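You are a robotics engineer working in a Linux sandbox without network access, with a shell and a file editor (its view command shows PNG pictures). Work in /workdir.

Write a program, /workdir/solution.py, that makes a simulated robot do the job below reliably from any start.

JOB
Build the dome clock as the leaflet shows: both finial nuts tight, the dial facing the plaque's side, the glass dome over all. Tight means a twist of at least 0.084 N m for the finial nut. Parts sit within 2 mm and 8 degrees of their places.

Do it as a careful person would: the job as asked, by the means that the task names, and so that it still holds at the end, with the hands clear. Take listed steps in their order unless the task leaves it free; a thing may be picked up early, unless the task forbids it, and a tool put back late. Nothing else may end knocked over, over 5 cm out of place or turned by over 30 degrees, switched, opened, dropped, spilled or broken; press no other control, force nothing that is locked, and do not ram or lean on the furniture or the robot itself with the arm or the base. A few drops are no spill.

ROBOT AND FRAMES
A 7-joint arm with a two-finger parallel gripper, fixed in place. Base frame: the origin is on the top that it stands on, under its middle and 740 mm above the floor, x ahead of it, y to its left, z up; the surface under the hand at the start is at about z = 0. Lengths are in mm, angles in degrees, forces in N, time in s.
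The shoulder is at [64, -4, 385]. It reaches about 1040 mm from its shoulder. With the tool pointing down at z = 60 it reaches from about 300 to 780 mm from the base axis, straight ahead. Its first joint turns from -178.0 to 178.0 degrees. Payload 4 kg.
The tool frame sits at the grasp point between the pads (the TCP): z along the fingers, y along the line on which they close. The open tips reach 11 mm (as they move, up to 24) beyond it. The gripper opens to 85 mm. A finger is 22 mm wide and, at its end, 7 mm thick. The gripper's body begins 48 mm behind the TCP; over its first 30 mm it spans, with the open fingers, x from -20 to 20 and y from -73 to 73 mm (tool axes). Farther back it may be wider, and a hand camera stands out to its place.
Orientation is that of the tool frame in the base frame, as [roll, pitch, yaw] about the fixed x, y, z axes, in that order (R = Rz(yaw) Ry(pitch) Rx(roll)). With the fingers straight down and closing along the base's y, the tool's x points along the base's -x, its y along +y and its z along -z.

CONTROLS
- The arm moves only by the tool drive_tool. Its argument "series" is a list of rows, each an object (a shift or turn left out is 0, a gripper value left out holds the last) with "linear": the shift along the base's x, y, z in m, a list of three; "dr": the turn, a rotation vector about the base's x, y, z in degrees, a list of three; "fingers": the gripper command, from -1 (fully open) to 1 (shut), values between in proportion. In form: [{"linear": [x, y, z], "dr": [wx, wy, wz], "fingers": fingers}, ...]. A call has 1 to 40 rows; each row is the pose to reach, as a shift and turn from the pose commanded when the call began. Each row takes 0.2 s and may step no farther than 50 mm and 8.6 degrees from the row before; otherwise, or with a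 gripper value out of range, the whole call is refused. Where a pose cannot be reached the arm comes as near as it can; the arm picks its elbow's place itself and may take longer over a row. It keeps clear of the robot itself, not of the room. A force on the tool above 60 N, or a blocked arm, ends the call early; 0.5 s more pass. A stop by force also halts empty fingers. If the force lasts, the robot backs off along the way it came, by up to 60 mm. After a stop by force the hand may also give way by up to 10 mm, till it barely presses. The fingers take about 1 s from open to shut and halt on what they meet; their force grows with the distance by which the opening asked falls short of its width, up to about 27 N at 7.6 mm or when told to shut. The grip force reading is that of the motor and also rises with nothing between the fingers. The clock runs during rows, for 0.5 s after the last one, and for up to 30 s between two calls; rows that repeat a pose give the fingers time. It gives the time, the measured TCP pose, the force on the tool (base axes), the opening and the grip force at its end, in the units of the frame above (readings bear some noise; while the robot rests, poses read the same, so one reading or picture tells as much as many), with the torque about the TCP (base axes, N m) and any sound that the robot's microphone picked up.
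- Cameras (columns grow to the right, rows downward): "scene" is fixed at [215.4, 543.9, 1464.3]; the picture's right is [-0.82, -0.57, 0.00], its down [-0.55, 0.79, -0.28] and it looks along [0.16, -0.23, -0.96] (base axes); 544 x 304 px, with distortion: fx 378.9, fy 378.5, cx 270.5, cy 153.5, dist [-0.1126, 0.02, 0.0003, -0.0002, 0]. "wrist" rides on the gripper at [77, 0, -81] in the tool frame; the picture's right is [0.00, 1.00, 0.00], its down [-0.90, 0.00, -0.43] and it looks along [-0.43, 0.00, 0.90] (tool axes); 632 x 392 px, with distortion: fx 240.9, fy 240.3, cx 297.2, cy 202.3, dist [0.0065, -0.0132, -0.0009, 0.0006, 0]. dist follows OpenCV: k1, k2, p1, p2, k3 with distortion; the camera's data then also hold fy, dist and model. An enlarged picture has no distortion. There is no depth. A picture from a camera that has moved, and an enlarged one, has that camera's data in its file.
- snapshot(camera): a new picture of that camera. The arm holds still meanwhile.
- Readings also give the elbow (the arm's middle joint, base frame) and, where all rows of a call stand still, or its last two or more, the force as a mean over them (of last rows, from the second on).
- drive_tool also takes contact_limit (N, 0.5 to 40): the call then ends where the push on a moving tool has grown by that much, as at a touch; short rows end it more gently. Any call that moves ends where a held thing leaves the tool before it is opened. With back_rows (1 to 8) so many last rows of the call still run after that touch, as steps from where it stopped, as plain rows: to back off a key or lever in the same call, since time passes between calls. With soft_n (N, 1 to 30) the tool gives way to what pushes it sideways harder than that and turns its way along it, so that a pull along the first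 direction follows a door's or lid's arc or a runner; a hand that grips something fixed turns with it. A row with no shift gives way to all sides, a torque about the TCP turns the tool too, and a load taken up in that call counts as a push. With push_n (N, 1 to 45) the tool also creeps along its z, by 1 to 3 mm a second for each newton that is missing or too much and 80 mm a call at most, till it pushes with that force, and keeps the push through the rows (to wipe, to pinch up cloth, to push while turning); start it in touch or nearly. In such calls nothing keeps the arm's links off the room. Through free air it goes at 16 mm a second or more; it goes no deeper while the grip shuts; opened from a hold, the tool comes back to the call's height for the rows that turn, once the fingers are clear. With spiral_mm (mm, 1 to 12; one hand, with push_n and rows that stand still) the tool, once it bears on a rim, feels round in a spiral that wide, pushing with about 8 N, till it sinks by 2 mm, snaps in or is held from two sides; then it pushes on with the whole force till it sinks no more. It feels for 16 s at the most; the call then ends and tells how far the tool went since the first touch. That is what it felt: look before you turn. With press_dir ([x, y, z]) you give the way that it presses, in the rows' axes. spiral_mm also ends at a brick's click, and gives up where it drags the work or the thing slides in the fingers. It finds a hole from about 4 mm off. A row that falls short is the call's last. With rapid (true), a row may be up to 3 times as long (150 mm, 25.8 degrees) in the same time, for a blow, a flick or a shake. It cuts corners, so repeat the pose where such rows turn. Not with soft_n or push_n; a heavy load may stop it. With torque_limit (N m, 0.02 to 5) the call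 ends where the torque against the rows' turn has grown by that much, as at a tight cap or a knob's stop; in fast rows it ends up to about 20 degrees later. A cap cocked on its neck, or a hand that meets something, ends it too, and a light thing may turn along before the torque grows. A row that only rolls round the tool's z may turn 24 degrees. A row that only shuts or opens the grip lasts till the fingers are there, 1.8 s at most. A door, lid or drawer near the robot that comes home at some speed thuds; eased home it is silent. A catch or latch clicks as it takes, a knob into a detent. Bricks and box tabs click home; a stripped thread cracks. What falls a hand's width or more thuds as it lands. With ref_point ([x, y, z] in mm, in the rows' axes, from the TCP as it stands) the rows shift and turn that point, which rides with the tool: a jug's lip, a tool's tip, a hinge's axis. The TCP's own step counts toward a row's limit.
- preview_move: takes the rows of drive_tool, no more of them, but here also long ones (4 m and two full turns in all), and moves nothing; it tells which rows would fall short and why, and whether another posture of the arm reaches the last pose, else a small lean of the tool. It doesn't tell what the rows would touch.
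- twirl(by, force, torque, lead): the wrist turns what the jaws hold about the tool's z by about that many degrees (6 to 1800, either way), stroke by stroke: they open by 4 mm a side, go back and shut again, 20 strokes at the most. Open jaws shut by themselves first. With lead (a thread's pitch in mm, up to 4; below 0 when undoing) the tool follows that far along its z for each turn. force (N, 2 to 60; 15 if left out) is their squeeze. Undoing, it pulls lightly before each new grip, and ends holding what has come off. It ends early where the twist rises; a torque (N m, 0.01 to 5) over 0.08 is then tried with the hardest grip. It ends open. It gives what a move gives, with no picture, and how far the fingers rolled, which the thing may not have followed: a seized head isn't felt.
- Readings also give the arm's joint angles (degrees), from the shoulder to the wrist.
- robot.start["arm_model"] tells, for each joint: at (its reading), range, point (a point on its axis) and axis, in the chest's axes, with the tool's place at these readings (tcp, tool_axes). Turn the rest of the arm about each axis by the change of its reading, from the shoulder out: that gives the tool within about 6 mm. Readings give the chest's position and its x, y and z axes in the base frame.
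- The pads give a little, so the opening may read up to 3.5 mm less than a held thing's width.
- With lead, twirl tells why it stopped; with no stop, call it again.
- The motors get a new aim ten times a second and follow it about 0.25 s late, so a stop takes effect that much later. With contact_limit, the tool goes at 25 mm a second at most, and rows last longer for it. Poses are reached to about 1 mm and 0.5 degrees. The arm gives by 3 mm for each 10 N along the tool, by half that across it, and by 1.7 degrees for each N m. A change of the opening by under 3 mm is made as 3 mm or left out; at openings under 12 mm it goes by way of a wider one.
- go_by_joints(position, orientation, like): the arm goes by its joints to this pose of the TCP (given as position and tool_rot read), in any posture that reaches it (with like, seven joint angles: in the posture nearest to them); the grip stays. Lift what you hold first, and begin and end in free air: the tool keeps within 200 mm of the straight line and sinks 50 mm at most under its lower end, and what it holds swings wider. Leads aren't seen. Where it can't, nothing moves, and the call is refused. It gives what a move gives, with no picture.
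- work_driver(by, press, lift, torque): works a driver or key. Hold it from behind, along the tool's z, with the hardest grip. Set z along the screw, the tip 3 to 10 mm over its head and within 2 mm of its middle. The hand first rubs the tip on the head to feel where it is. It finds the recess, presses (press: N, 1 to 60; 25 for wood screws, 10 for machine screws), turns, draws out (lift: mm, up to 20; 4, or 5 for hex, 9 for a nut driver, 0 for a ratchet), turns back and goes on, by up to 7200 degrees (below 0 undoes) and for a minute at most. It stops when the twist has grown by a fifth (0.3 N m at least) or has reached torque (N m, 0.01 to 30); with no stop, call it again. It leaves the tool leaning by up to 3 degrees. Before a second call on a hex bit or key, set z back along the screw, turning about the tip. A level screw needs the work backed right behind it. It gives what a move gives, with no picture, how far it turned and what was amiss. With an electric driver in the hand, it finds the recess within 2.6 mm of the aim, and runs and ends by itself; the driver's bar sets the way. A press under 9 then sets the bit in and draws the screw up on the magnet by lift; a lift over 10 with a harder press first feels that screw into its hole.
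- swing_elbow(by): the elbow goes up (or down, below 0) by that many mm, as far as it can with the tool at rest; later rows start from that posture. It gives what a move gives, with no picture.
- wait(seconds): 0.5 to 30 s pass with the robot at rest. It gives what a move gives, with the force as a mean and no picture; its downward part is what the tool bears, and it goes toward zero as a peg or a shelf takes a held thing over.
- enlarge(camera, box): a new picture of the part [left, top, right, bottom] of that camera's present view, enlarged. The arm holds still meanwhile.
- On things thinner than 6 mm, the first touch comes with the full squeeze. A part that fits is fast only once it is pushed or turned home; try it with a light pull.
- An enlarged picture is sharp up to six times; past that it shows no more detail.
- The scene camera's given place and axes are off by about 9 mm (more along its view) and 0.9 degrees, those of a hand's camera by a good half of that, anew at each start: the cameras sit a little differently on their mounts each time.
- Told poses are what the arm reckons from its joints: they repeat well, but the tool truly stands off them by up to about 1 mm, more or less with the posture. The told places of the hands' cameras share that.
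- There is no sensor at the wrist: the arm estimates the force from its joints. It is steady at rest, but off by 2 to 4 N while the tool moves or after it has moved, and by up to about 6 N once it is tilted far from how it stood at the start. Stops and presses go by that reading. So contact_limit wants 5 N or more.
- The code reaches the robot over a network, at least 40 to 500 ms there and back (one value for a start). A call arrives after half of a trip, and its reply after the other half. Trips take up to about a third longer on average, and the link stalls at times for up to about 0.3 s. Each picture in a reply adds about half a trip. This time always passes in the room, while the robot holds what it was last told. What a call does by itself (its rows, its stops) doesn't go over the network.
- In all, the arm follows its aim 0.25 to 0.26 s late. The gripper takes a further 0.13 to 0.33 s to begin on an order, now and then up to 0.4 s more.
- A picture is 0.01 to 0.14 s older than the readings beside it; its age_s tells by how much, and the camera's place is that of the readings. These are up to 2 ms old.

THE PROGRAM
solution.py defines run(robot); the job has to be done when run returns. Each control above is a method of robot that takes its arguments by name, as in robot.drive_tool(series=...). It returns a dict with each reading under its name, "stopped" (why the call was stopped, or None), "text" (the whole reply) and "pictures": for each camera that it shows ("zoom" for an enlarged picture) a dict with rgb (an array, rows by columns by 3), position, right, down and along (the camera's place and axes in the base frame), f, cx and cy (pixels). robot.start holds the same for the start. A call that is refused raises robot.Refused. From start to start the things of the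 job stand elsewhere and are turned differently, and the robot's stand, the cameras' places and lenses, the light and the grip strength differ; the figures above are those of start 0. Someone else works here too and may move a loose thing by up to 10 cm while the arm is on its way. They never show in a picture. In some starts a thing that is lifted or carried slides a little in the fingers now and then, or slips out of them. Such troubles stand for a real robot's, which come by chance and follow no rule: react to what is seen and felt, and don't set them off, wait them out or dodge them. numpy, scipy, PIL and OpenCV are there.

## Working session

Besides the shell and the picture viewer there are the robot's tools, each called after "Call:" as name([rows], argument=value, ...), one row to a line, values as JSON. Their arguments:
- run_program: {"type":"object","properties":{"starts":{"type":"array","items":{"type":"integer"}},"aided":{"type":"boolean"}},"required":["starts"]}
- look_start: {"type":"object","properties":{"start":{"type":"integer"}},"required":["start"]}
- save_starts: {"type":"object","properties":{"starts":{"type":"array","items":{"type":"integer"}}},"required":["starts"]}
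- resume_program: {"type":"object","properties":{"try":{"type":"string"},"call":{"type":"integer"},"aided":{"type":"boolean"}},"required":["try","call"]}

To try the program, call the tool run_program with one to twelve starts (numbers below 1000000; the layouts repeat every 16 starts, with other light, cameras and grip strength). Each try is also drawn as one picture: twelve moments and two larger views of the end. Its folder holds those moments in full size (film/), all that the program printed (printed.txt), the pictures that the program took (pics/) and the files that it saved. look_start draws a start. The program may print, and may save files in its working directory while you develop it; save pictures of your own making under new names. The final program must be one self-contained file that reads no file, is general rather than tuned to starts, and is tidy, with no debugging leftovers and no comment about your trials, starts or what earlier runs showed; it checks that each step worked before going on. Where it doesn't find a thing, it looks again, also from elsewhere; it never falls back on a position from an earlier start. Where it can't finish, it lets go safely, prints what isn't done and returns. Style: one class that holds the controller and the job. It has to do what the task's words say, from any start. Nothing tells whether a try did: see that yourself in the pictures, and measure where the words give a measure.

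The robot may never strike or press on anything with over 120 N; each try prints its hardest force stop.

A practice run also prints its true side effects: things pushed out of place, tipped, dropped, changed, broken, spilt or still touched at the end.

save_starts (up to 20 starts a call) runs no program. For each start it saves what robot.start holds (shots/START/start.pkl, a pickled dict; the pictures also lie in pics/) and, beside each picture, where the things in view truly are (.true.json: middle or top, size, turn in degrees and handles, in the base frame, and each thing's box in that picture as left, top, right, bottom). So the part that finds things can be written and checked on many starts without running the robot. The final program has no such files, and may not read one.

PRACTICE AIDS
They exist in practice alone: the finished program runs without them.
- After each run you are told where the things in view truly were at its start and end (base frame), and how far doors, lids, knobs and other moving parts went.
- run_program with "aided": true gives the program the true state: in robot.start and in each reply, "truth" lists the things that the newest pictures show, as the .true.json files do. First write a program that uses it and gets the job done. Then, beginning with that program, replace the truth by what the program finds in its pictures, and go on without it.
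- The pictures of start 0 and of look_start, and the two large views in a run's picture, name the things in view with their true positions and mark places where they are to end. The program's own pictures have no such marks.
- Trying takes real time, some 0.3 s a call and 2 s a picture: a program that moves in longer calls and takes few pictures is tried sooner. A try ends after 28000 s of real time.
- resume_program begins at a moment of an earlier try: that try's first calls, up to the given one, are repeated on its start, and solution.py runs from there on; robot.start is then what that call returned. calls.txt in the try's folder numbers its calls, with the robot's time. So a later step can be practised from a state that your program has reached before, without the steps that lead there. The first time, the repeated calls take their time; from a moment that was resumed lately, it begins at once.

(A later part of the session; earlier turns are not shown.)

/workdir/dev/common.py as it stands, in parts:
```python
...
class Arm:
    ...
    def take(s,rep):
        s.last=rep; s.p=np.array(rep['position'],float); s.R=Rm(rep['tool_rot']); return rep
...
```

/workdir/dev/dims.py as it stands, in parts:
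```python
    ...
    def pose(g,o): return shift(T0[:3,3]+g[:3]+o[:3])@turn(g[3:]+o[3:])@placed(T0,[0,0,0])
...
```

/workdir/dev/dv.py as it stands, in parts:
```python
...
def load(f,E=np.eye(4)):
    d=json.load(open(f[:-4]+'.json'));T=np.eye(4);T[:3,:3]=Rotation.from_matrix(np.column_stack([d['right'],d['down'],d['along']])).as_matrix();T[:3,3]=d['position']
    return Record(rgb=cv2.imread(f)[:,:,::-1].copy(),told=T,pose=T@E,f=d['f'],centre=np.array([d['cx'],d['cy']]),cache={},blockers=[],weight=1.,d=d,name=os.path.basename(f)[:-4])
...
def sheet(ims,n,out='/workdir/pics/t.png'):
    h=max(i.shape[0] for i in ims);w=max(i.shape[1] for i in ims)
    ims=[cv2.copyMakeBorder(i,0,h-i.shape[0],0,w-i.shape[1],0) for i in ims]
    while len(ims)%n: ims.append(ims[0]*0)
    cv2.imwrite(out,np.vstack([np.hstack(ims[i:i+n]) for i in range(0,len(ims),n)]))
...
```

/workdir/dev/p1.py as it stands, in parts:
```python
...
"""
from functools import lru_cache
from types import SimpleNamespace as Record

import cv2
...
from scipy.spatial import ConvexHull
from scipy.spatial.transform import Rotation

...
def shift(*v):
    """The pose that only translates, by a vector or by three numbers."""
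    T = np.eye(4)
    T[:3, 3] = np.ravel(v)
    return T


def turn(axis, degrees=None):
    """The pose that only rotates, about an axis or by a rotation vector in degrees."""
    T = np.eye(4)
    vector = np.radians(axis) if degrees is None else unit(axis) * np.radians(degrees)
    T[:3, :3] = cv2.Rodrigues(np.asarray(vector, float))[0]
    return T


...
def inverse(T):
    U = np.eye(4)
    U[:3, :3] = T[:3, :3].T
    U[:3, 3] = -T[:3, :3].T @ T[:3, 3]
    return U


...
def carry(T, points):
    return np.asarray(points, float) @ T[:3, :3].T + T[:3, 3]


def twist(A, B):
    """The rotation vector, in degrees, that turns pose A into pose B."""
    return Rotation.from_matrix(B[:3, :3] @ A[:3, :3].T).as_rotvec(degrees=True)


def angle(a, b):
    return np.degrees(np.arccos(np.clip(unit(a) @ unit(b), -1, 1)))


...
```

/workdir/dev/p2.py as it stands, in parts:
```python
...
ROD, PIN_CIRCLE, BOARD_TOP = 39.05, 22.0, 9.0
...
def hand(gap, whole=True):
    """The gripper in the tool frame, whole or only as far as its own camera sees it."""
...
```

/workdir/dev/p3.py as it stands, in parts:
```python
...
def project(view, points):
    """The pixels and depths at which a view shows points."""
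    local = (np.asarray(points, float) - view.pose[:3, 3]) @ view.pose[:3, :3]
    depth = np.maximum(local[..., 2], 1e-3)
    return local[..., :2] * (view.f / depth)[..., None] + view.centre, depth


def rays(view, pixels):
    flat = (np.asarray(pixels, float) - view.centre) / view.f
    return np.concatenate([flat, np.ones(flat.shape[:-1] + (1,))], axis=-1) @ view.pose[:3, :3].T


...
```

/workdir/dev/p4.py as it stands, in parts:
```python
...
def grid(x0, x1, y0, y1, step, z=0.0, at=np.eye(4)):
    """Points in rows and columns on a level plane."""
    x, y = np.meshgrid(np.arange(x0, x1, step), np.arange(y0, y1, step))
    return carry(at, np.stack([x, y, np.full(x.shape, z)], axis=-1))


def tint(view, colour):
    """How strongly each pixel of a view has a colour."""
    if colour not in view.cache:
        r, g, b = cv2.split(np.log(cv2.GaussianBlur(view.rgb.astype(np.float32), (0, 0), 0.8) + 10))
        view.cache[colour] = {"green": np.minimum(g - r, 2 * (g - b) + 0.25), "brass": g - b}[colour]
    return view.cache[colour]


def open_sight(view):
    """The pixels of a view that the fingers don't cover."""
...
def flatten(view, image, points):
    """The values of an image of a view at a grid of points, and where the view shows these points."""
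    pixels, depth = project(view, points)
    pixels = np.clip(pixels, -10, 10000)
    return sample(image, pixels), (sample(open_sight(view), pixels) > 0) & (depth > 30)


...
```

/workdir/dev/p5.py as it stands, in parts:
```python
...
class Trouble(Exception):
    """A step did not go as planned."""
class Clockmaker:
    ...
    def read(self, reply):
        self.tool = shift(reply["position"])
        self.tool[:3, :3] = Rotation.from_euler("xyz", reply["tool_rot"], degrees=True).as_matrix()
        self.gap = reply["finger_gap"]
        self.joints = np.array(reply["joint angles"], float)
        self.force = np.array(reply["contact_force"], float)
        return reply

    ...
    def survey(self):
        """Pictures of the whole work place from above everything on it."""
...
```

Call:
run_program(starts=[18,24,25,26,27,29,30,31], aided=true)

```text
start 18: the program ran to its end; ended at 77 s after 64 calls; force stops 0; side effects: none; picture: runs/014_start18/film.png
truly, at the start (base frame, mm): dome clock base middle [306.0, 370.0, 50.0], turned -166.0 degrees; guard cup middle [164.0, 508.0, 7.0], turned 140.0 degrees; pendulum carrier middle [122.0, 569.0, 29.0], turned -112.0 degrees; pendulum ball middle [447.0, 681.0, 17.0], turned -103.0 degrees; pendulum ball middle [126.0, 321.0, 8.0], turned -37.0 degrees; pendulum ball middle [398.0, 507.0, 17.0], turned 57.0 degrees; pendulum ball middle [161.0, 709.0, 8.0], turned -39.0 degrees; column plinth middle [195.0, 421.0, 5.0], turned 115.0 degrees; fluted column middle [424.0, 644.0, 37.0], turned -98.0 degrees; column plinth middle [443.0, 409.0, 5.0], turned 11.0 degrees; fluted column middle [413.0, 570.0, 37.0], turned -98.0 degrees; clock platform middle [284.0, 186.0, 25.0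], turned -89.0 degrees; dome clock movement middle [427.0, 318.0, 27.0], turned 98.0 degrees; dial crest middle [344.0, 143.0, 27.0], turned -89.0 degrees; glass dome middle [327.0, -8.0, 89.0], turned 160.0 degrees; finial nut middle [152.0, 219.0, 7.0], turned -165.0 degrees
truly, at the end (base frame, mm): dome clock base middle [306.0, 370.0, 50.0], turned -166.0 degrees; guard cup middle [164.0, 508.0, 7.0], turned 140.0 degrees; pendulum carrier middle [122.0, 569.0, 29.0], turned -112.0 degrees; pendulum ball middle [447.0, 681.0, 17.0], turned -103.0 degrees; pendulum ball middle [126.0, 321.0, 8.0], turned -37.0 degrees; pendulum ball middle [398.0, 507.0, 17.0], turned 57.0 degrees; pendulum ball middle [161.0, 709.0, 8.0], turned -39.0 degrees; column plinth middle [195.0, 421.0, 5.0], turned 115.0 degrees; fluted column middle [424.0, 644.0, 37.0], turned -98.0 degrees; column plinth middle [443.0, 409.0, 5.0], turned 11.0 degrees; fluted column middle [413.0, 570.0, 37.0], turned -98.0 degrees; clock platform middle [284.0, 186.0, 25.0], turned -89.0 degrees; dome clock movement middle [427.0, 318.0, 27.0], turned 98.0 degrees; dial crest middle [344.0, 143.0, 27.0], turned -89.0 degrees; glass dome middle [327.0, -8.0, 89.0], turned 160.0 degrees; finial nut middle [152.0, 219.0, 7.0], turned -165.0 degrees

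start 24: the program ran to its end; ended at 80 s after 66 calls; force stops 0; side effects: none; picture: runs/014_start24/film.png
truly, at the start (base frame, mm): dome clock base middle [368.0, 58.0, 50.0], turned 134.0 degrees; guard cup middle [435.0, -56.0, 7.0], turned 99.0 degrees; pendulum carrier middle [689.0, 220.0, 27.0], turned 68.0 degrees; pendulum ball middle [605.0, 136.0, 17.0], turned -143.0 degrees; pendulum ball middle [482.0, -3.0, 8.0], turned 17.0 degrees; pendulum ball middle [501.0, 209.0, 17.0], turned 14.0 degrees; pendulum ball middle [723.0, 122.0, 8.0], turned -165.0 degrees; column plinth middle [346.0, 223.0, 5.0], turned 122.0 degrees; fluted column middle [668.0, 131.0, 37.0], turned -135.0 degrees; column plinth middle [738.0, 53.0, 5.0], turned -127.0 degrees; fluted column middle [615.0, 78.0, 37.0], turned -135.0 degrees; clock platform middle [286.0, -88.0, 25.0], turned -135.0 degrees; dome clock movement middle [395.0, -230.0, 27.0], turned 56.0 degrees; dial crest middle [298.0, -162.0, 27.0], turned -135.0 degrees; glass dome middle [141.0, -224.0, 89.0], turned 119.0 degrees; finial nut middle [299.0, 129.0, 7.0], turned -80.0 degrees
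truly, at the end (base frame, mm): dome clock base middle [368.0, 58.0, 50.0], turned 134.0 degrees; guard cup middle [435.0, -56.0, 7.0], turned 99.0 degrees; pendulum carrier middle [689.0, 220.0, 27.0], turned 68.0 degrees; pendulum ball middle [605.0, 136.0, 17.0], turned -143.0 degrees; pendulum ball middle [482.0, -3.0, 8.0], turned 17.0 degrees; pendulum ball middle [501.0, 209.0, 17.0], turned 14.0 degrees; pendulum ball middle [723.0, 122.0, 8.0], turned -165.0 degrees; column plinth middle [346.0, 223.0, 5.0], turned 122.0 degrees; fluted column middle [668.0, 131.0, 37.0], turned -135.0 degrees; column plinth middle [738.0, 53.0, 5.0], turned -127.0 degrees; fluted column middle [615.0, 78.0, 37.0], turned -135.0 degrees; clock platform middle [286.0, -88.0, 25.0], turned -135.0 degrees; dome clock movement middle [395.0, -230.0, 27.0], turned 56.0 degrees; dial crest middle [298.0, -162.0, 27.0], turned -135.0 degrees; glass dome middle [141.0, -224.0, 89.0], turned 119.0 degrees; finial nut middle [299.0, 129.0, 7.0], turned -80.0 degrees

start 25: the program ran to its end; ended at 78 s after 68 calls; force stops 0; side effects: none; picture: runs/014_start25/film.png
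truly, at the start (base frame, mm): dome clock base middle [465.0, 194.0, 50.0], turned -137.0 degrees; guard cup middle [288.0, 357.0, 7.0], turned -43.0 degrees; pendulum carrier middle [642.0, 220.0, 27.0], turned -55.0 degrees; pendulum ball middle [524.0, 484.0, 8.0], turned -21.0 degrees; pendulum ball middle [351.0, 232.0, 8.0], turned -20.0 degrees; pendulum ball middle [605.0, 104.0, 8.0], turned 68.0 degrees; pendulum ball middle [483.0, 296.0, 8.0], turned -118.0 degrees; column plinth middle [577.0, 155.0, 5.0], turned -160.0 degrees; fluted column middle [730.0, 357.0, 37.0], turned -128.0 degrees; column plinth middle [734.0, 397.0, 14.0], turned 158.0 degrees; fluted column middle [684.0, 298.0, 37.0], turned -128.0 degrees; clock platform middle [333.0, 98.0, 25.0], turned -137.0 degrees; dome clock movement middle [442.0, -51.0, 15.0], turned 105.0 degrees; dial crest middle [342.0, 24.0, 27.0], turned -137.0 degrees; glass dome middle [251.0, -114.0, 89.0], turned 92.0 degrees; finial nut middle [367.0, 281.0, 7.0], turned 63.0 degrees
truly, at the end (base frame, mm): dome clock base middle [465.0, 194.0, 50.0], turned -137.0 degrees; guard cup middle [288.0, 357.0, 7.0], turned -43.0 degrees; pendulum carrier middle [642.0, 220.0, 27.0], turned -55.0 degrees; pendulum ball middle [351.0, 232.0, 8.0], turned -20.0 degrees; pendulum ball middle [605.0, 104.0, 8.0], turned 68.0 degrees; pendulum ball middle [483.0, 296.0, 8.0], turned -118.0 degrees; column plinth middle [577.0, 155.0, 5.0], turned -160.0 degrees; fluted column middle [730.0, 357.0, 37.0], turned -128.0 degrees; column plinth middle [734.0, 397.0, 14.0], turned 158.0 degrees; fluted column middle [684.0, 298.0, 37.0], turned -128.0 degrees; clock platform middle [333.0, 98.0, 25.0],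 turned -137.0 degrees; dome clock movement middle [442.0, -51.0, 15.0], turned 105.0 degrees; dial crest middle [342.0, 24.0, 27.0], turned -137.0 degrees; glass dome middle [251.0, -114.0, 89.0], turned 92.0 degrees; finial nut middle [367.0, 281.0, 7.0], turned 63.0 degrees; finial nut middle [208.0, 36.0, 7.0], turned -42.0 degrees

start 26: the program ran to its end; ended at 93 s after 65 calls; force stops 0; side effects: none; picture: runs/014_start26/film.png
truly, at the start (base frame, mm): dome clock base middle [486.0, 269.0, 50.0], turned 0.0 degrees; guard cup middle [89.0, 344.0, 7.0], turned -58.0 degrees; pendulum carrier middle [534.0, 160.0, 29.0], turned -151.0 degrees; pendulum ball middle [318.0, 283.0, 17.0], turned 62.0 degrees; pendulum ball middle [478.0, 357.0, 8.0], turned 73.0 degrees; pendulum ball middle [376.0, 412.0, 17.0], turned 16.0 degrees; column plinth middle [368.0, 73.0, 5.0], turned 117.0 degrees; fluted column middle [246.0, 417.0, 37.0], turned -8.0 degrees; column plinth middle [278.0, 140.0, 5.0], turned 21.0 degrees; fluted column middle [320.0, 407.0, 37.0], turned -8.0 degrees; clock platform middle [663.0, 232.0, 25.0], turned 0.0 degrees; dome clock movement middle [736.0, 168.0, 36.0], turned -4.0 degrees; dial crest middle [707.0, 292.0, 27.0], turned 0.0 degrees; glass dome middle [855.0, 197.0, 89.0], turned 31.0 degrees; finial nut middle [685.0, 420.0, 7.0], turned -150.0 degrees; finial nut middle [575.0, 386.0, 7.0], turned 16.0 degrees
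truly, at the end (base frame, mm): dome clock base middle [486.0, 269.0, 50.0], turned 0.0 degrees; guard cup middle [89.0, 344.0, 7.0], turned -58.0 degrees; pendulum carrier middle [534.0, 160.0, 29.0], turned -151.0 degrees; pendulum ball middle [478.0, 357.0, 8.0], turned 73.0 degrees; pendulum ball middle [376.0, 412.0, 17.0], turned 16.0 degrees; column plinth middle [368.0, 73.0, 5.0], turned 117.0 degrees; fluted column middle [246.0, 417.0, 37.0], turned -8.0 degrees; fluted column middle [320.0, 407.0, 37.0], turned -8.0 degrees; clock platform middle [663.0, 232.0, 25.0], turned 0.0 degrees; dome clock movement middle [736.0, 168.0, 36.0], turned -4.0 degrees; dial crest middle [707.0, 292.0, 27.0], turned 0.0 degrees; glass dome middle [855.0, 197.0, 89.0], turned 31.0 degrees; finial nut middle [685.0, 420.0, 7.0], turned -150.0 degrees; finial nut middle [575.0, 386.0, 7.0], turned 16.0 degrees; movement parts board middle [663.0, 262.0, 11.0], turned 0.0 degrees; leaflet middle [480.0, 579.0, 133.0], turned 0.0 degrees

start 27: the program ran to its end; ended at 61 s after 64 calls; force stops 0; side effects: none; picture: runs/014_start27/film.png
truly, at the start (base frame, mm): dome clock base middle [507.0, 145.0, 50.0], turned -120.0 degrees; guard cup middle [491.0, 307.0, 10.0], turned -58.0 degrees; pendulum carrier middle [327.0, 297.0, 29.0], turned 43.0 degrees; pendulum ball middle [485.0, 390.0, 8.0], turned 54.0 degrees; pendulum ball middle [544.0, 484.0, 8.0], turned -158.0 degrees; pendulum ball middle [694.0, 277.0, 17.0], turned 50.0 degrees; pendulum ball middle [680.0, 173.0, 8.0], turned 3.0 degrees; column plinth middle [645.0, 500.0, 5.0], turned -144.0 degrees; fluted column middle [704.0, 308.0, 37.0], turned -135.0 degrees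; column plinth middle [643.0, 294.0, 14.0], turned 16.0 degrees; fluted column middle [650.0, 255.0, 37.0], turned -135.0 degrees; clock platform middle [322.0, 88.0, 25.0], turned -135.0 degrees; dome clock movement middle [461.0, -30.0, 15.0], turned 27.0 degrees; dial crest middle [333.0, 15.0, 27.0], turned -135.0 degrees; glass dome middle [276.0, -157.0, 89.0], turned -56.0 degrees; finial nut middle [441.0, 407.0, 7.0], turned -120.0 degrees
truly, at the end (base frame, mm): dome clock base middle [507.0, 145.0, 50.0], turned -120.0 degrees; guard cup middle [491.0, 307.0, 10.0], turned -58.0 degrees; pendulum carrier middle [327.0, 297.0, 29.0], turned 43.0 degrees; pendulum ball middle [485.0, 390.0, 8.0], turned 54.0 degrees; pendulum ball middle [544.0, 484.0, 8.0], turned -158.0 degrees; pendulum ball middle [694.0, 277.0, 17.0], turned 50.0 degrees; pendulum ball middle [680.0, 173.0, 8.0], turned 3.0 degrees; column plinth middle [645.0, 500.0, 5.0], turned -144.0 degrees; fluted column middle [704.0, 308.0, 37.0], turned -135.0 degrees; column plinth middle [643.0, 294.0, 14.0], turned 16.0 degrees; fluted column middle [650.0, 255.0, 37.0], turned -135.0 degrees; clock platform middle [322.0, 88.0, 25.0], turned -135.0 degrees; dome clock movement middle [461.0, -30.0, 15.0], turned 27.0 degrees; dial crest middle [333.0, 15.0, 27.0], turned -135.0 degrees; glass dome middle [276.0, -157.0, 89.0], turned -56.0 degrees; finial nut middle [441.0, 407.0, 7.0], turned -120.0 degrees

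start 29: the program ran to its end; ended at 79 s after 65 calls; force stops 0; side effects: none; picture: runs/014_start29/film.png
truly, at the start (base frame, mm): dome clock base middle [470.0, 214.0, 50.0], turned -4.0 degrees; guard cup middle [367.0, -43.0, 7.0], turned 6.0 degrees; pendulum carrier middle [506.0, 324.0, 29.0], turned -94.0 degrees; pendulum ball middle [468.0, 107.0, 8.0], turned -162.0 degrees; column plinth middle [513.0, 7.0, 5.0], turned 45.0 degrees; fluted column middle [235.0, 280.0, 37.0], turned 0.0 degrees; fluted column middle [310.0, 280.0, 37.0], turned 0.0 degrees; clock platform middle [667.0, 171.0, 25.0], turned 2.0 degrees; dome clock movement middle [665.0, -18.0, 27.0], turned -13.0 degrees; dial crest middle [710.0, 232.0, 27.0], turned 2.0 degrees; glass dome middle [824.0, 207.0, 89.0], turned 8.0 degrees; finial nut middle [454.0, 5.0, 7.0], turned 18.0 degrees; finial nut middle [812.0, 378.0, 7.0], turned 93.0 degrees; movement parts board middle [666.0, 201.0, 11.0], turned 2.0 degrees; pendulum parts board middle [280.0, 195.0, 13.0], turned 0.0 degrees
truly, at the end (base frame, mm): dome clock base middle [470.0, 214.0, 50.0], turned -4.0 degrees; guard cup middle [367.0, -43.0, 7.0], turned 6.0 degrees; pendulum carrier middle [506.0, 324.0, 29.0], turned -94.0 degrees; pendulum ball middle [468.0, 107.0, 8.0], turned -162.0 degrees; column plinth middle [513.0, 7.0, 5.0], turned 45.0 degrees; fluted column middle [235.0, 280.0, 37.0], turned 0.0 degrees; fluted column middle [310.0, 280.0, 37.0], turned 0.0 degrees; clock platform middle [667.0, 171.0, 25.0], turned 2.0 degrees; dome clock movement middle [665.0, -18.0, 27.0], turned -13.0 degrees; dial crest middle [710.0, 232.0, 27.0], turned 2.0 degrees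; glass dome middle [824.0, 207.0, 89.0], turned 8.0 degrees; finial nut middle [454.0, 5.0, 7.0], turned 18.0 degrees; finial nut middle [812.0, 378.0, 7.0], turned 93.0 degrees; movement parts board middle [666.0, 201.0, 11.0], turned 2.0 degrees; leaflet middle [501.0, 471.0, 133.0], turned 0.0 degrees

start 30: the program ran to its end; ended at 88 s after 65 calls; force stops 0; side effects: none; picture: runs/014_start30/film.png
truly, at the start (base frame, mm): dome clock base middle [569.0, 95.0, 50.0], turned -164.0 degrees; guard cup middle [414.0, 230.0, 7.0], turned 52.0 degrees; pendulum carrier middle [359.0, 173.0, 29.0], turned -88.0 degrees; pendulum ball middle [554.0, 396.0, 8.0], turned -121.0 degrees; pendulum ball middle [602.0, 344.0, 17.0], turned 83.0 degrees; pendulum ball middle [492.0, 273.0, 8.0], turned 74.0 degrees; pendulum ball middle [615.0, -34.0, 8.0], turned -153.0 degrees; column plinth middle [844.0, 244.0, 5.0], turned -66.0 degrees; fluted column middle [773.0, 245.0, 37.0], turned -142.0 degrees; column plinth middle [803.0, 300.0, 9.0], turned -99.0 degrees; fluted column middle [714.0, 199.0, 37.0], turned -142.0 degrees; clock platform middle [392.0, 18.0, 25.0], turned -135.0 degrees; dome clock movement middle [375.0, -172.0, 27.0], turned -125.0 degrees; dial crest middle [404.0, -56.0, 27.0], turned -135.0 degrees; glass dome middle [251.0, -135.0, 89.0], turned -120.0 degrees; finial nut middle [285.0, 113.0, 7.0], turned -48.0 degrees
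truly, at the end (base frame, mm): dome clock base middle [569.0, 95.0, 50.0], turned -164.0 degrees; guard cup middle [414.0, 230.0, 7.0], turned 52.0 degrees; pendulum carrier middle [359.0, 173.0, 29.0], turned -88.0 degrees; pendulum ball middle [554.0, 396.0, 8.0], turned -121.0 degrees; pendulum ball middle [602.0, 344.0, 17.0], turned 83.0 degrees; pendulum ball middle [492.0, 273.0, 8.0], turned 74.0 degrees; pendulum ball middle [615.0, -34.0, 8.0], turned -153.0 degrees; column plinth middle [844.0, 244.0, 5.0], turned -66.0 degrees; fluted column middle [773.0, 245.0, 37.0], turned -142.0 degrees; column plinth middle [803.0, 300.0, 9.0], turned -99.0 degrees; fluted column middle [714.0, 199.0, 37.0], turned -142.0 degrees; clock platform middle [392.0, 18.0, 25.0], turned -135.0 degrees; dome clock movement middle [375.0, -172.0, 27.0], turned -125.0 degrees; dial crest middle [404.0, -56.0, 27.0], turned -135.0 degrees; glass dome middle [251.0, -135.0, 89.0], turned -120.0 degrees; finial nut middle [285.0, 113.0, 7.0], turned -48.0 degrees

start 31: the program ran to its end; ended at 97 s after 66 calls; force stops 0; side effects: none; picture: runs/014_start31/film.png
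truly, at the start (base frame, mm): dome clock base middle [455.0, 37.0, 50.0], turned -131.0 degrees; guard cup middle [660.0, 72.0, 7.0], turned -49.0 degrees; pendulum carrier middle [579.0, 267.0, 36.0], turned -2.0 degrees; pendulum ball middle [557.0, 380.0, 8.0], turned 106.0 degrees; pendulum ball middle [499.0, 168.0, 8.0], turned 46.0 degrees; pendulum ball middle [579.0, -2.0, 8.0], turned 80.0 degrees; pendulum ball middle [587.0, -48.0, 8.0], turned 49.0 degrees; column plinth middle [524.0, -34.0, 5.0], turned 80.0 degrees; fluted column middle [679.0, 239.0, 37.0], turned -119.0 degrees; column plinth middle [506.0, 258.0, 14.0], turned 67.0 degrees; fluted column middle [642.0, 174.0, 37.0], turned -119.0 degrees; clock platform middle [322.0, -53.0, 25.0], turned -135.0 degrees; dome clock movement middle [363.0, 182.0, 27.0], turned -168.0 degrees; dial crest middle [333.0, -127.0, 27.0], turned -135.0 degrees; glass dome middle [228.0, -219.0, 89.0], turned 61.0 degrees; finial nut middle [381.0, -257.0, 7.0], turned -6.0 degrees
truly, at the end (base frame, mm): dome clock base middle [455.0, 37.0, 50.0], turned -131.0 degrees; guard cup middle [660.0, 72.0, 7.0], turned -49.0 degrees; pendulum carrier middle [579.0, 267.0, 36.0], turned -2.0 degrees; pendulum ball middle [557.0, 380.0, 8.0], turned 106.0 degrees; pendulum ball middle [499.0, 168.0, 8.0], turned 46.0 degrees; pendulum ball middle [579.0, -2.0, 8.0], turned 80.0 degrees; pendulum ball middle [587.0, -48.0, 8.0], turned 49.0 degrees; column plinth middle [524.0, -34.0, 5.0], turned 80.0 degrees; fluted column middle [679.0, 239.0, 37.0], turned -119.0 degrees; column plinth middle [506.0, 258.0, 14.0], turned 67.0 degrees; fluted column middle [642.0, 174.0, 37.0], turned -119.0 degrees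; clock platform middle [322.0, -53.0, 25.0], turned -135.0 degrees; dome clock movement middle [363.0, 182.0, 27.0], turned -168.0 degrees; dial crest middle [333.0, -127.0, 27.0], turned -135.0 degrees; glass dome middle [228.0, -219.0, 89.0], turned 61.0 degrees; finial nut middle [381.0, -257.0, 7.0], turned -6.0 degrees
```

```bash
cd /workdir && cat >> dev/p4.py <<'EOF'


def on_table(poses, sights):
    """Where sight lines, each given in its own camera's frame, meet the table."""
    lines = np.einsum("nij,nj->ni", poses[:, :3, :3], sights)
    return poses[:, :2, 3] - lines[:, :2] * (poses[:, 2, 3] / lines[:, 2])[:, None]


def calibrate(views):
    """Finds how the hand camera really sits, from the grain of the table as it looks from several places.

    Returns the correction of the camera's told pose and the places at which the table was recognised.
    """
    sift = cv2.SIFT_create(700, contrastThreshold=0.01, enable_precise_upscale=True)
    marks, pairs = [], []
    for view in views:
        points, looks = sift.detectAndCompute(cv2.cvtColor(view.rgb, cv2.COLOR_RGB2GRAY), open_sight(view))
        if len(points) > 20:
            sights = rays(view, [point.pt for point in points]) @ view.pose[:3, :3]
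            poses = np.tile(view.told, (len(points), 1, 1))
            marks.append(Record(looks=looks, sights=sights, poses=poses, places=on_table(poses, sights)))
    for a, b in combinations(marks, 2):
        near = (cdist(a.places, b.places) < 35).astype(np.uint8)
        if np.abs(a.poses[0] - b.poses[0]).max() > 5 and near.sum() > 500:
            choices = cv2.BFMatcher().knnMatch(a.looks, b.looks, 2, near)
            sure = [(m[0].queryIdx, m[0].trainIdx) for m in choices if len(m) == 2 and m[0].distance < 0.65 * m[1].distance]
            if len(sure) > 8:
                i, j = np.transpose(sure)
                pairs.append((a.poses[i], a.sights[i], b.poses[j], b.sights[j]))
    if not pairs:
        raise Trouble("the hand camera could not be calibrated")
    poses, sights, other_poses, other_sights = (np.concatenate(column) for column in zip(*pairs))

    def gaps(error):
        correction = shift(error[:3]) @ turn(error[3:])
        return on_table(poses @ correction, sights) - on_table(other_poses @ correction, other_sights)

    error = np.zeros(6)
    for width in np.geomspace(12, 0.5, 16):
        miss = gaps(error)
        weight = 1 / (1 + np.sum(miss ** 2, axis=1, keepdims=True) / width ** 2)
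        jacobian = np.column_stack([((gaps(error + 0.01 * e) - miss) * weight).ravel() / 0.01 for e in np.eye(6)])
        error -= np.linalg.lstsq(jacobian, (miss * weight).ravel())[0]
    correction = shift(error[:3]) @ turn(error[3:])
    return correction, on_table(poses @ correction, sights)[np.linalg.norm(gaps(error), axis=1) < 0.6]
EOF
python3 - <<'EOF'
s=open('/workdir/dev/p1.py').read()
s=s.replace("from functools import lru_cache\n","from functools import lru_cache\nfrom itertools import combinations, product\n").replace("from scipy.spatial.transform","from scipy.spatial.distance import cdist\nfrom scipy.spatial.transform")
open('/workdir/dev/p1.py','w').write(s)
EOF
cat > dev/sv.py <<'EOF'
exec(open('/workdir/dev/dv.py').read())
for f in ('p4','p5'): exec(open(f'/workdir/dev/{f}.py').read())
import pickle,time
def unpk(v,E=np.eye(4),name=''):
    return Record(rgb=cv2.imdecode(v['png'],1),told=v['told'],pose=v['told']@E if v['tool'] is not None else v['told'],f=v['f'],centre=v['centre'],cache={},weight=1.,name=name,
      blockers=[(hand(85,False),v['tool'],.8)] if v['tool'] is not None else [])
def SV(s,cal=True):
    f=sorted(glob.glob(f'/workdir/runs/01[234]_start{s}/survey.pkl'))[-1]
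    d=pickle.load(open(f,'rb'));E=np.eye(4);d=Record(**d)
    if cal: E,d.table=pickle.load(open(f'/workdir/dev/cal{s}.pkl','rb'))
    d.E=E;d.wide=[unpk(v,E,f'w{i}') for i,v in enumerate(d.wide)];d.views=[unpk(v,E,f'{s}:{i}') for i,v in enumerate(d.views)]
    return d
EOF
cat > dev/t8.py <<'EOF'
exec(open('/workdir/dev/sv.py').read())
for s in range(16,32):
    d=SV(s,False);t=time.time()
    E,table=calibrate(d.views+d.wide[1:])
    E2,table2=calibrate(d.views[:16]);E3,_=calibrate(d.views[16:])
    pad=carry(inverse(d.mount),[0,0,15]);
    print(s,E[:3,3],twist(np.eye(4),E),len(table),carry(E2,pad)-carry(E,pad),carry(E3,pad)-carry(E,pad),len(d.truth),round(time.time()-t,1))
    pickle.dump((E,table),open(f'/workdir/dev/cal{s}.pkl','wb'))
print(d.truth[0])
EOF
python3 dev/t8.py
```

```text
16 [ 4.18 -0.87  6.2 ] [0.35 0.27 0.25] 988 [ 0.34  4.51 -8.54] [-1.53  4.31 -4.67] 16 5.5
17 [ 1.67 -7.28  6.12] [-0.11  0.58 -0.02] 955 [0.25 0.33 0.07] [-0.57  1.76  0.99] 16 5.3
18 [-4.89 -3.6  13.49] [ 0.23  0.06 -0.48] 826 [-0.38  3.72 -7.9 ] [0.89 0.16 0.04] 16 5.6
19 [0.11 4.69 8.23] [-0.25 -0.03  0.21] 3180 [ 0.69 -0.54  0.25] [-0.39  0.7  -0.05] 16 5.7
20 [-1.3   7.25 -6.03] [0.22 0.51 0.22] 1681 [ 0.89 -0.19 -0.14] [-0.66  0.84  0.1 ] 16 5.4
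21 [ 2.04 -5.45  5.33] [ 0.42 -0.64  0.26] 1282 [ 0.51  4.12 -7.01] [ 1.29 -0.65 -0.23] 16 5.9
22 [-1.93  3.29  2.11] [-0.33  0.23  0.08] 758 [-0.26  4.08 -5.65] [-0.03  3.95 -5.4 ] 16 5.4
23 [-2.27 -1.93  4.58] [-0.16  0.35  0.37] 984 [ 0.24  4.65 -7.67] [-1.02  4.24 -6.9 ] 16 5.2
24 [ 2.1   2.83 -1.12] [0.07 0.27 0.24] 2462 [0.09 0.12 0.05] [ 0.2  -0.53 -0.2 ] 16 5.4
25 [ 4.91 -1.71  7.54] [ 0.01 -0.01  0.38] 1151 [ 0.13  4.52 -7.51] [ 0.52 -0.66 -1.82] 16 5.5
26 [-0.67 -2.92 12.04] [-0.47 -0.55  0.04] 1241 [0.42 1.44 1.5 ] [-0.45  4.63 -8.21] 17 5.6
27 [-1.26 -0.48  4.49] [ 0.37  0.1  -0.16] 1563 [-0.15  0.43 -0.88] [0.77 0.23 0.4 ] 16 5.5
28 [-3.18 -6.07  5.15] [-0.34 -0.47  0.18] 1212 [ 0.34  4.33 -7.56] [ 1.9  -0.51 -2.77] 16 5.1
29 [-3.13 -4.73  2.79] [ 0.13 -0.47  0.74] 1257 [0.12 0.88 0.89] [-2.26 -0.18 -5.66] 20 5.4
30 [ 1.86 -2.4  17.04] [ 0.04 -0.39  0.48] 891 [-0.05  4.43 -7.49] [ 0.27 -1.59 -1.26] 16 5.3
31 [ 4.59 -5.65 10.34] [ 0.29 -0.44  0.3 ] 882 [ 0.78  4.05 -6.72] [ 0.46  4.75 -7.06] 16 4.9
{'name': 'dome clock base', 'centre': [455.0, 37.0, 50.0], 'size': [128.0, 130.0, 99.0], 'yaw': -131.0, 'tilt': 0, 'foot_top_z': [0.0, 99.0]}
```

```bash
cd /workdir && python3 - <<'EOF'
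s=open('dev/p4.py').read()
i=s.index("def on_table")
s=s[:i]+'''def on_level(poses, sights, height=0.0):
    """Where sight lines, each given in its own camera's frame, meet a level plane."""
    lines = np.einsum("nij,nj->ni", poses[:, :3, :3], sights)
    return poses[:, :2, 3] + lines[:, :2] * ((height - poses[:, 2, 3]) / lines[:, 2])[:, None]


def landmarks(views):
    """Spots that two views from different places both show, as the told poses and the sight lines of both."""
    sift = cv2.SIFT_create(1000, contrastThreshold=0.01, enable_precise_upscale=True)
    marks, pairs = [], []
    for view in views:
        points, looks = sift.detectAndCompute(cv2.cvtColor(view.rgb, cv2.COLOR_RGB2GRAY), open_sight(view))
        if len(points) > 20:
            sights = rays(view, [point.pt for point in points]) @ view.pose[:3, :3]
            poses = np.tile(view.told, (len(points), 1, 1))
            marks.append(Record(looks=looks, sights=sights, poses=poses, places=on_level(poses, sights)))
    for a, b in combinations(marks, 2):
        near = (cdist(a.places, b.places) < 35).astype(np.uint8)
        if np.abs(a.poses[0] - b.poses[0]).max() > 5 and near.sum() > 500:
            choices = [m for m in cv2.BFMatcher().knnMatch(a.looks, b.looks, 2, near) if len(m) == 2]
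            sure = [(m.queryIdx, m.trainIdx) for m, rival in choices if m.distance < min(0.7 * rival.distance, 250)]
            if len(sure) > 5:
                i, j = np.transpose(sure)
                pairs.append((a.poses[i], a.sights[i], b.poses[j], b.sights[j]))
    if not pairs:
        raise Trouble("the hand camera could not be calibrated")
    return [np.concatenate(column) for column in zip(*pairs)]


def calibrate(views):
    """Finds how the hand camera really sits, from the grain of the table and the boards seen from several places.

    Returns the correction of the camera's told pose and the places at which the table was recognised.
    """
    poses, sights, other_poses, other_sights = landmarks(views)

    def gaps(error, height):
        correction = shift(error[:3]) @ turn(error[3:])
        return on_level(poses @ correction, sights, height) - on_level(other_poses @ correction, other_sights, height)

    def settle(error, widths, heights):
        for width in widths:
            misses = np.linalg.norm([gaps(error, height) for height in heights], axis=2)
            height, weight = np.take(heights, misses.argmin(axis=0)), 1 / (1 + (misses.min(axis=0) / width) ** 2)
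            miss, *others = ((gaps(error + e, height) * weight[:, None]).ravel() for e in 0.01 * np.eye(7, 6, -1))
            error = error - np.linalg.lstsq(np.transpose(others - miss) / 0.01, miss)[0]
        return np.sum(weight ** 2), error

    rough = settle(np.zeros(6), np.geomspace(12, 0.8, 12), [0.0])[1]
    up = np.r_[poses[0, 2, :3], 0, 0, 0]
    error = max((settle(rough + up * rise, np.geomspace(1.5, 0.5, 8), [0.0, BOARD_TOP]) for rise in (0, 4.5, 9)),
                key=lambda result: result[0])[1]
    correction = shift(error[:3]) @ turn(error[3:])
    return correction, on_level(poses @ correction, sights)[np.linalg.norm(gaps(error, 0.0), axis=1) < 0.6]
'''
open('dev/p4.py','w').write(s)
EOF
python3 dev/t8.py
```

```text
16 [ 4.15  3.9  -2.15] [0.47 0.27 0.24] 2698 [ 0.22  0.14 -0.21] [-0.4   0.4   0.48] 16 7.5
17 [ 2.15 -3.19 -2.02] [-0.07  0.52 -0.06] 1034 [ 0.11  0.61 -0.07] [-0.55  0.13  1.87] 16 7.3
18 [-5.09  0.38  5.47] [ 0.26  0.07 -0.47] 1587 [-0.46  0.1  -0.07] [ 0.64  0.19 -0.1 ] 16 7.2
19 [0.11 4.7  8.18] [-0.25 -0.03  0.21] 5284 [ 0.51 -0.6   0.17] [-0.46  0.62 -0.01] 16 7.2
20 [-1.35  7.37 -6.11] [0.23 0.51 0.23] 3015 [ 0.79 -0.42 -0.12] [-0.67  0.65  0.17] 16 7.5
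21 [ 2.05 -0.62 -1.99] [ 0.59 -0.65  0.27] 3323 [ 0.35 -0.1   0.19] [-0.81  0.07 -0.23] 16 7.0
22 [-2.4   8.15 -3.74] [-0.08  0.27  0.09] 3882 [-0.06 -0.18 -0.  ] [0.32 0.1  0.34] 16 7.0
23 [-2.58  2.94 -2.75] [0.02 0.37 0.39] 3637 [ 0.41  0.18 -0.45] [-0.65 -0.05  0.33] 16 7.2
24 [ 2.1   2.81 -1.12] [0.06 0.27 0.24] 4129 [-0.13  0.26 -0.06] [ 0.15 -0.57 -0.13] 16 7.4
25 [ 5.01  3.23 -0.16] [ 0.17 -0.03  0.36] 3883 [-0.11 -0.03  0.05] [ 0.52 -0.09 -0.17] 16 7.8
26 [-0.82  1.92  3.95] [-0.34 -0.53  0.04] 3644 [-0.01  0.45  0.43] [-0.24  0.03 -0.18] 17 8.4
27 [-1.11  4.22 -3.4 ] [ 0.49  0.06 -0.13] 2394 [ 0.07 -0.03  0.08] [ 0.28 -0.11 -0.04] 16 7.8
28 [-3.38 -1.21 -2.43] [-0.17 -0.46  0.21] 4291 [ 0.39 -0.09 -0.09] [-0.51  0.18  0.24] 16 7.8
29 [-3.03 -0.32 -5.57] [ 0.19 -0.47  0.74] 1694 [-0.63  0.45  0.59] [-0.    0.39  0.  ] 20 8.4
30 [1.73 2.2  9.37] [ 0.17 -0.39  0.5 ] 2647 [-0.03  0.08  0.05] [-0.34  0.35  0.36] 16 8.3
31 [ 5.22 -0.87  3.28] [ 0.46 -0.51  0.28] 2840 [ 0.13 -0.07  0.24] [-0.37  0.06 -0.1 ] 16 7.5
{'name': 'dome clock base', 'centre': [455.0, 37.0, 50.0], 'size': [128.0, 130.0, 99.0], 'yaw': -131.0, 'tilt': 0, 'foot_top_z': [0.0, 99.0]}
```

```bash
cd /workdir && cat > dev/t9.py <<'EOF'
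exec(open('/workdir/dev/sv.py').read())
ims=[]
for s in map(int,sys.argv[1:]):
    d=SV(s);pts=grid(-520,520,-290,290,1.5,6,d.mat)[::-1]
    R=[];B=[];W=[]
    for v in d.views:
        rgb,seen=flatten(v,v.rgb,pts);b,_=flatten(v,tint(v,'brass'),pts)
        w=seen*(v.f/project(v,pts)[1])**2
        R.append(rgb*w[...,None]);B.append(b*w);W.append(w)
    W=np.sum(W,0)+1e-9;R=np.sum(R,0)/W[...,None];B=np.sum(B,0)/W
    ims+=[(255*(R[...,::-1]/255)**.75).astype('u1'),cv2.applyColorMap((np.clip(B/1.2,0,1)*255).astype('u1'),cv2.COLORMAP_TURBO)]
sheet(ims,2)
EOF
python3 dev/t9.py 16 17 18 20
```

```text
(no output)
```

View /workdir/pics/t.png

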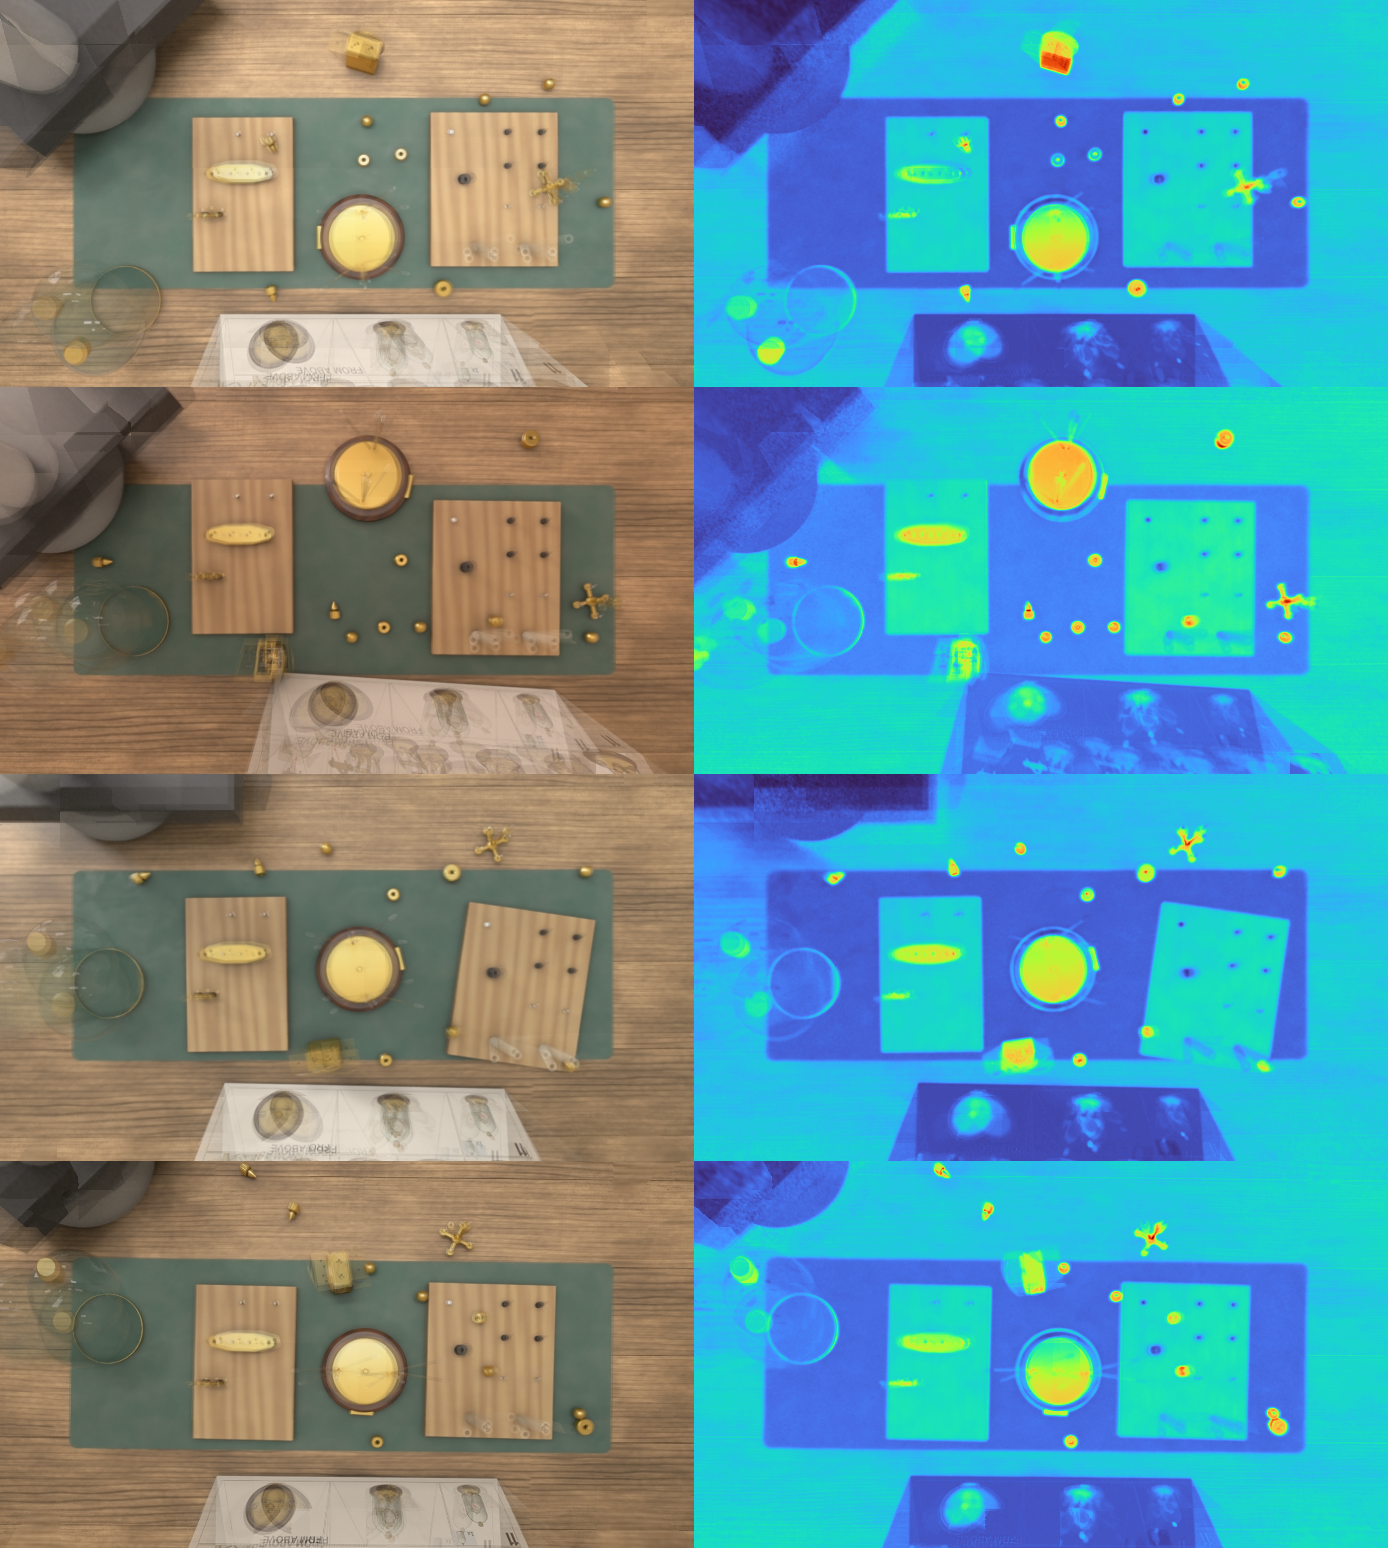

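```bash
cd /workdir && cat > dev/t10.py <<'EOF'
exec(open('/workdir/dev/sv.py').read())
ims=[]
for s in range(16,32):
    d=SV(s);row=[]
    for t in [t for t in d.truth if t['name'] in('column plinth','guard cup')][:3]+[t for t in d.truth if t['name'] in('pendulum ball',)][:1]+[t for t in d.truth if t['name'] in('finial nut',)][:1]+[t for t in d.truth if t['name'] in('dome clock movement',)][:1]:
        c=np.array(t['centre']);vs=[v for v in d.views if v.f>300 and flatten(v,v.rgb,c[None,None])[1].all()]
        vs.sort(key=lambda v:angle(v.pose[:3,3]-c,Z))
        for v in (vs[0],vs[-1],vs[len(vs)//2])[:2]:
            p,dep=project(v,c);im=cv2.getRectSubPix(v.rgb,(48,40),tuple(map(float,p)));row.append(cv2.resize(im[...,::-1],None,fx=2.2,fy=2.2,interpolation=cv2.INTER_CUBIC))
    row+= [row[0]*0]*(12-len(row));ims+=row
sheet(ims,12)
EOF
python3 dev/t10.py
```

```text
(no output)
```

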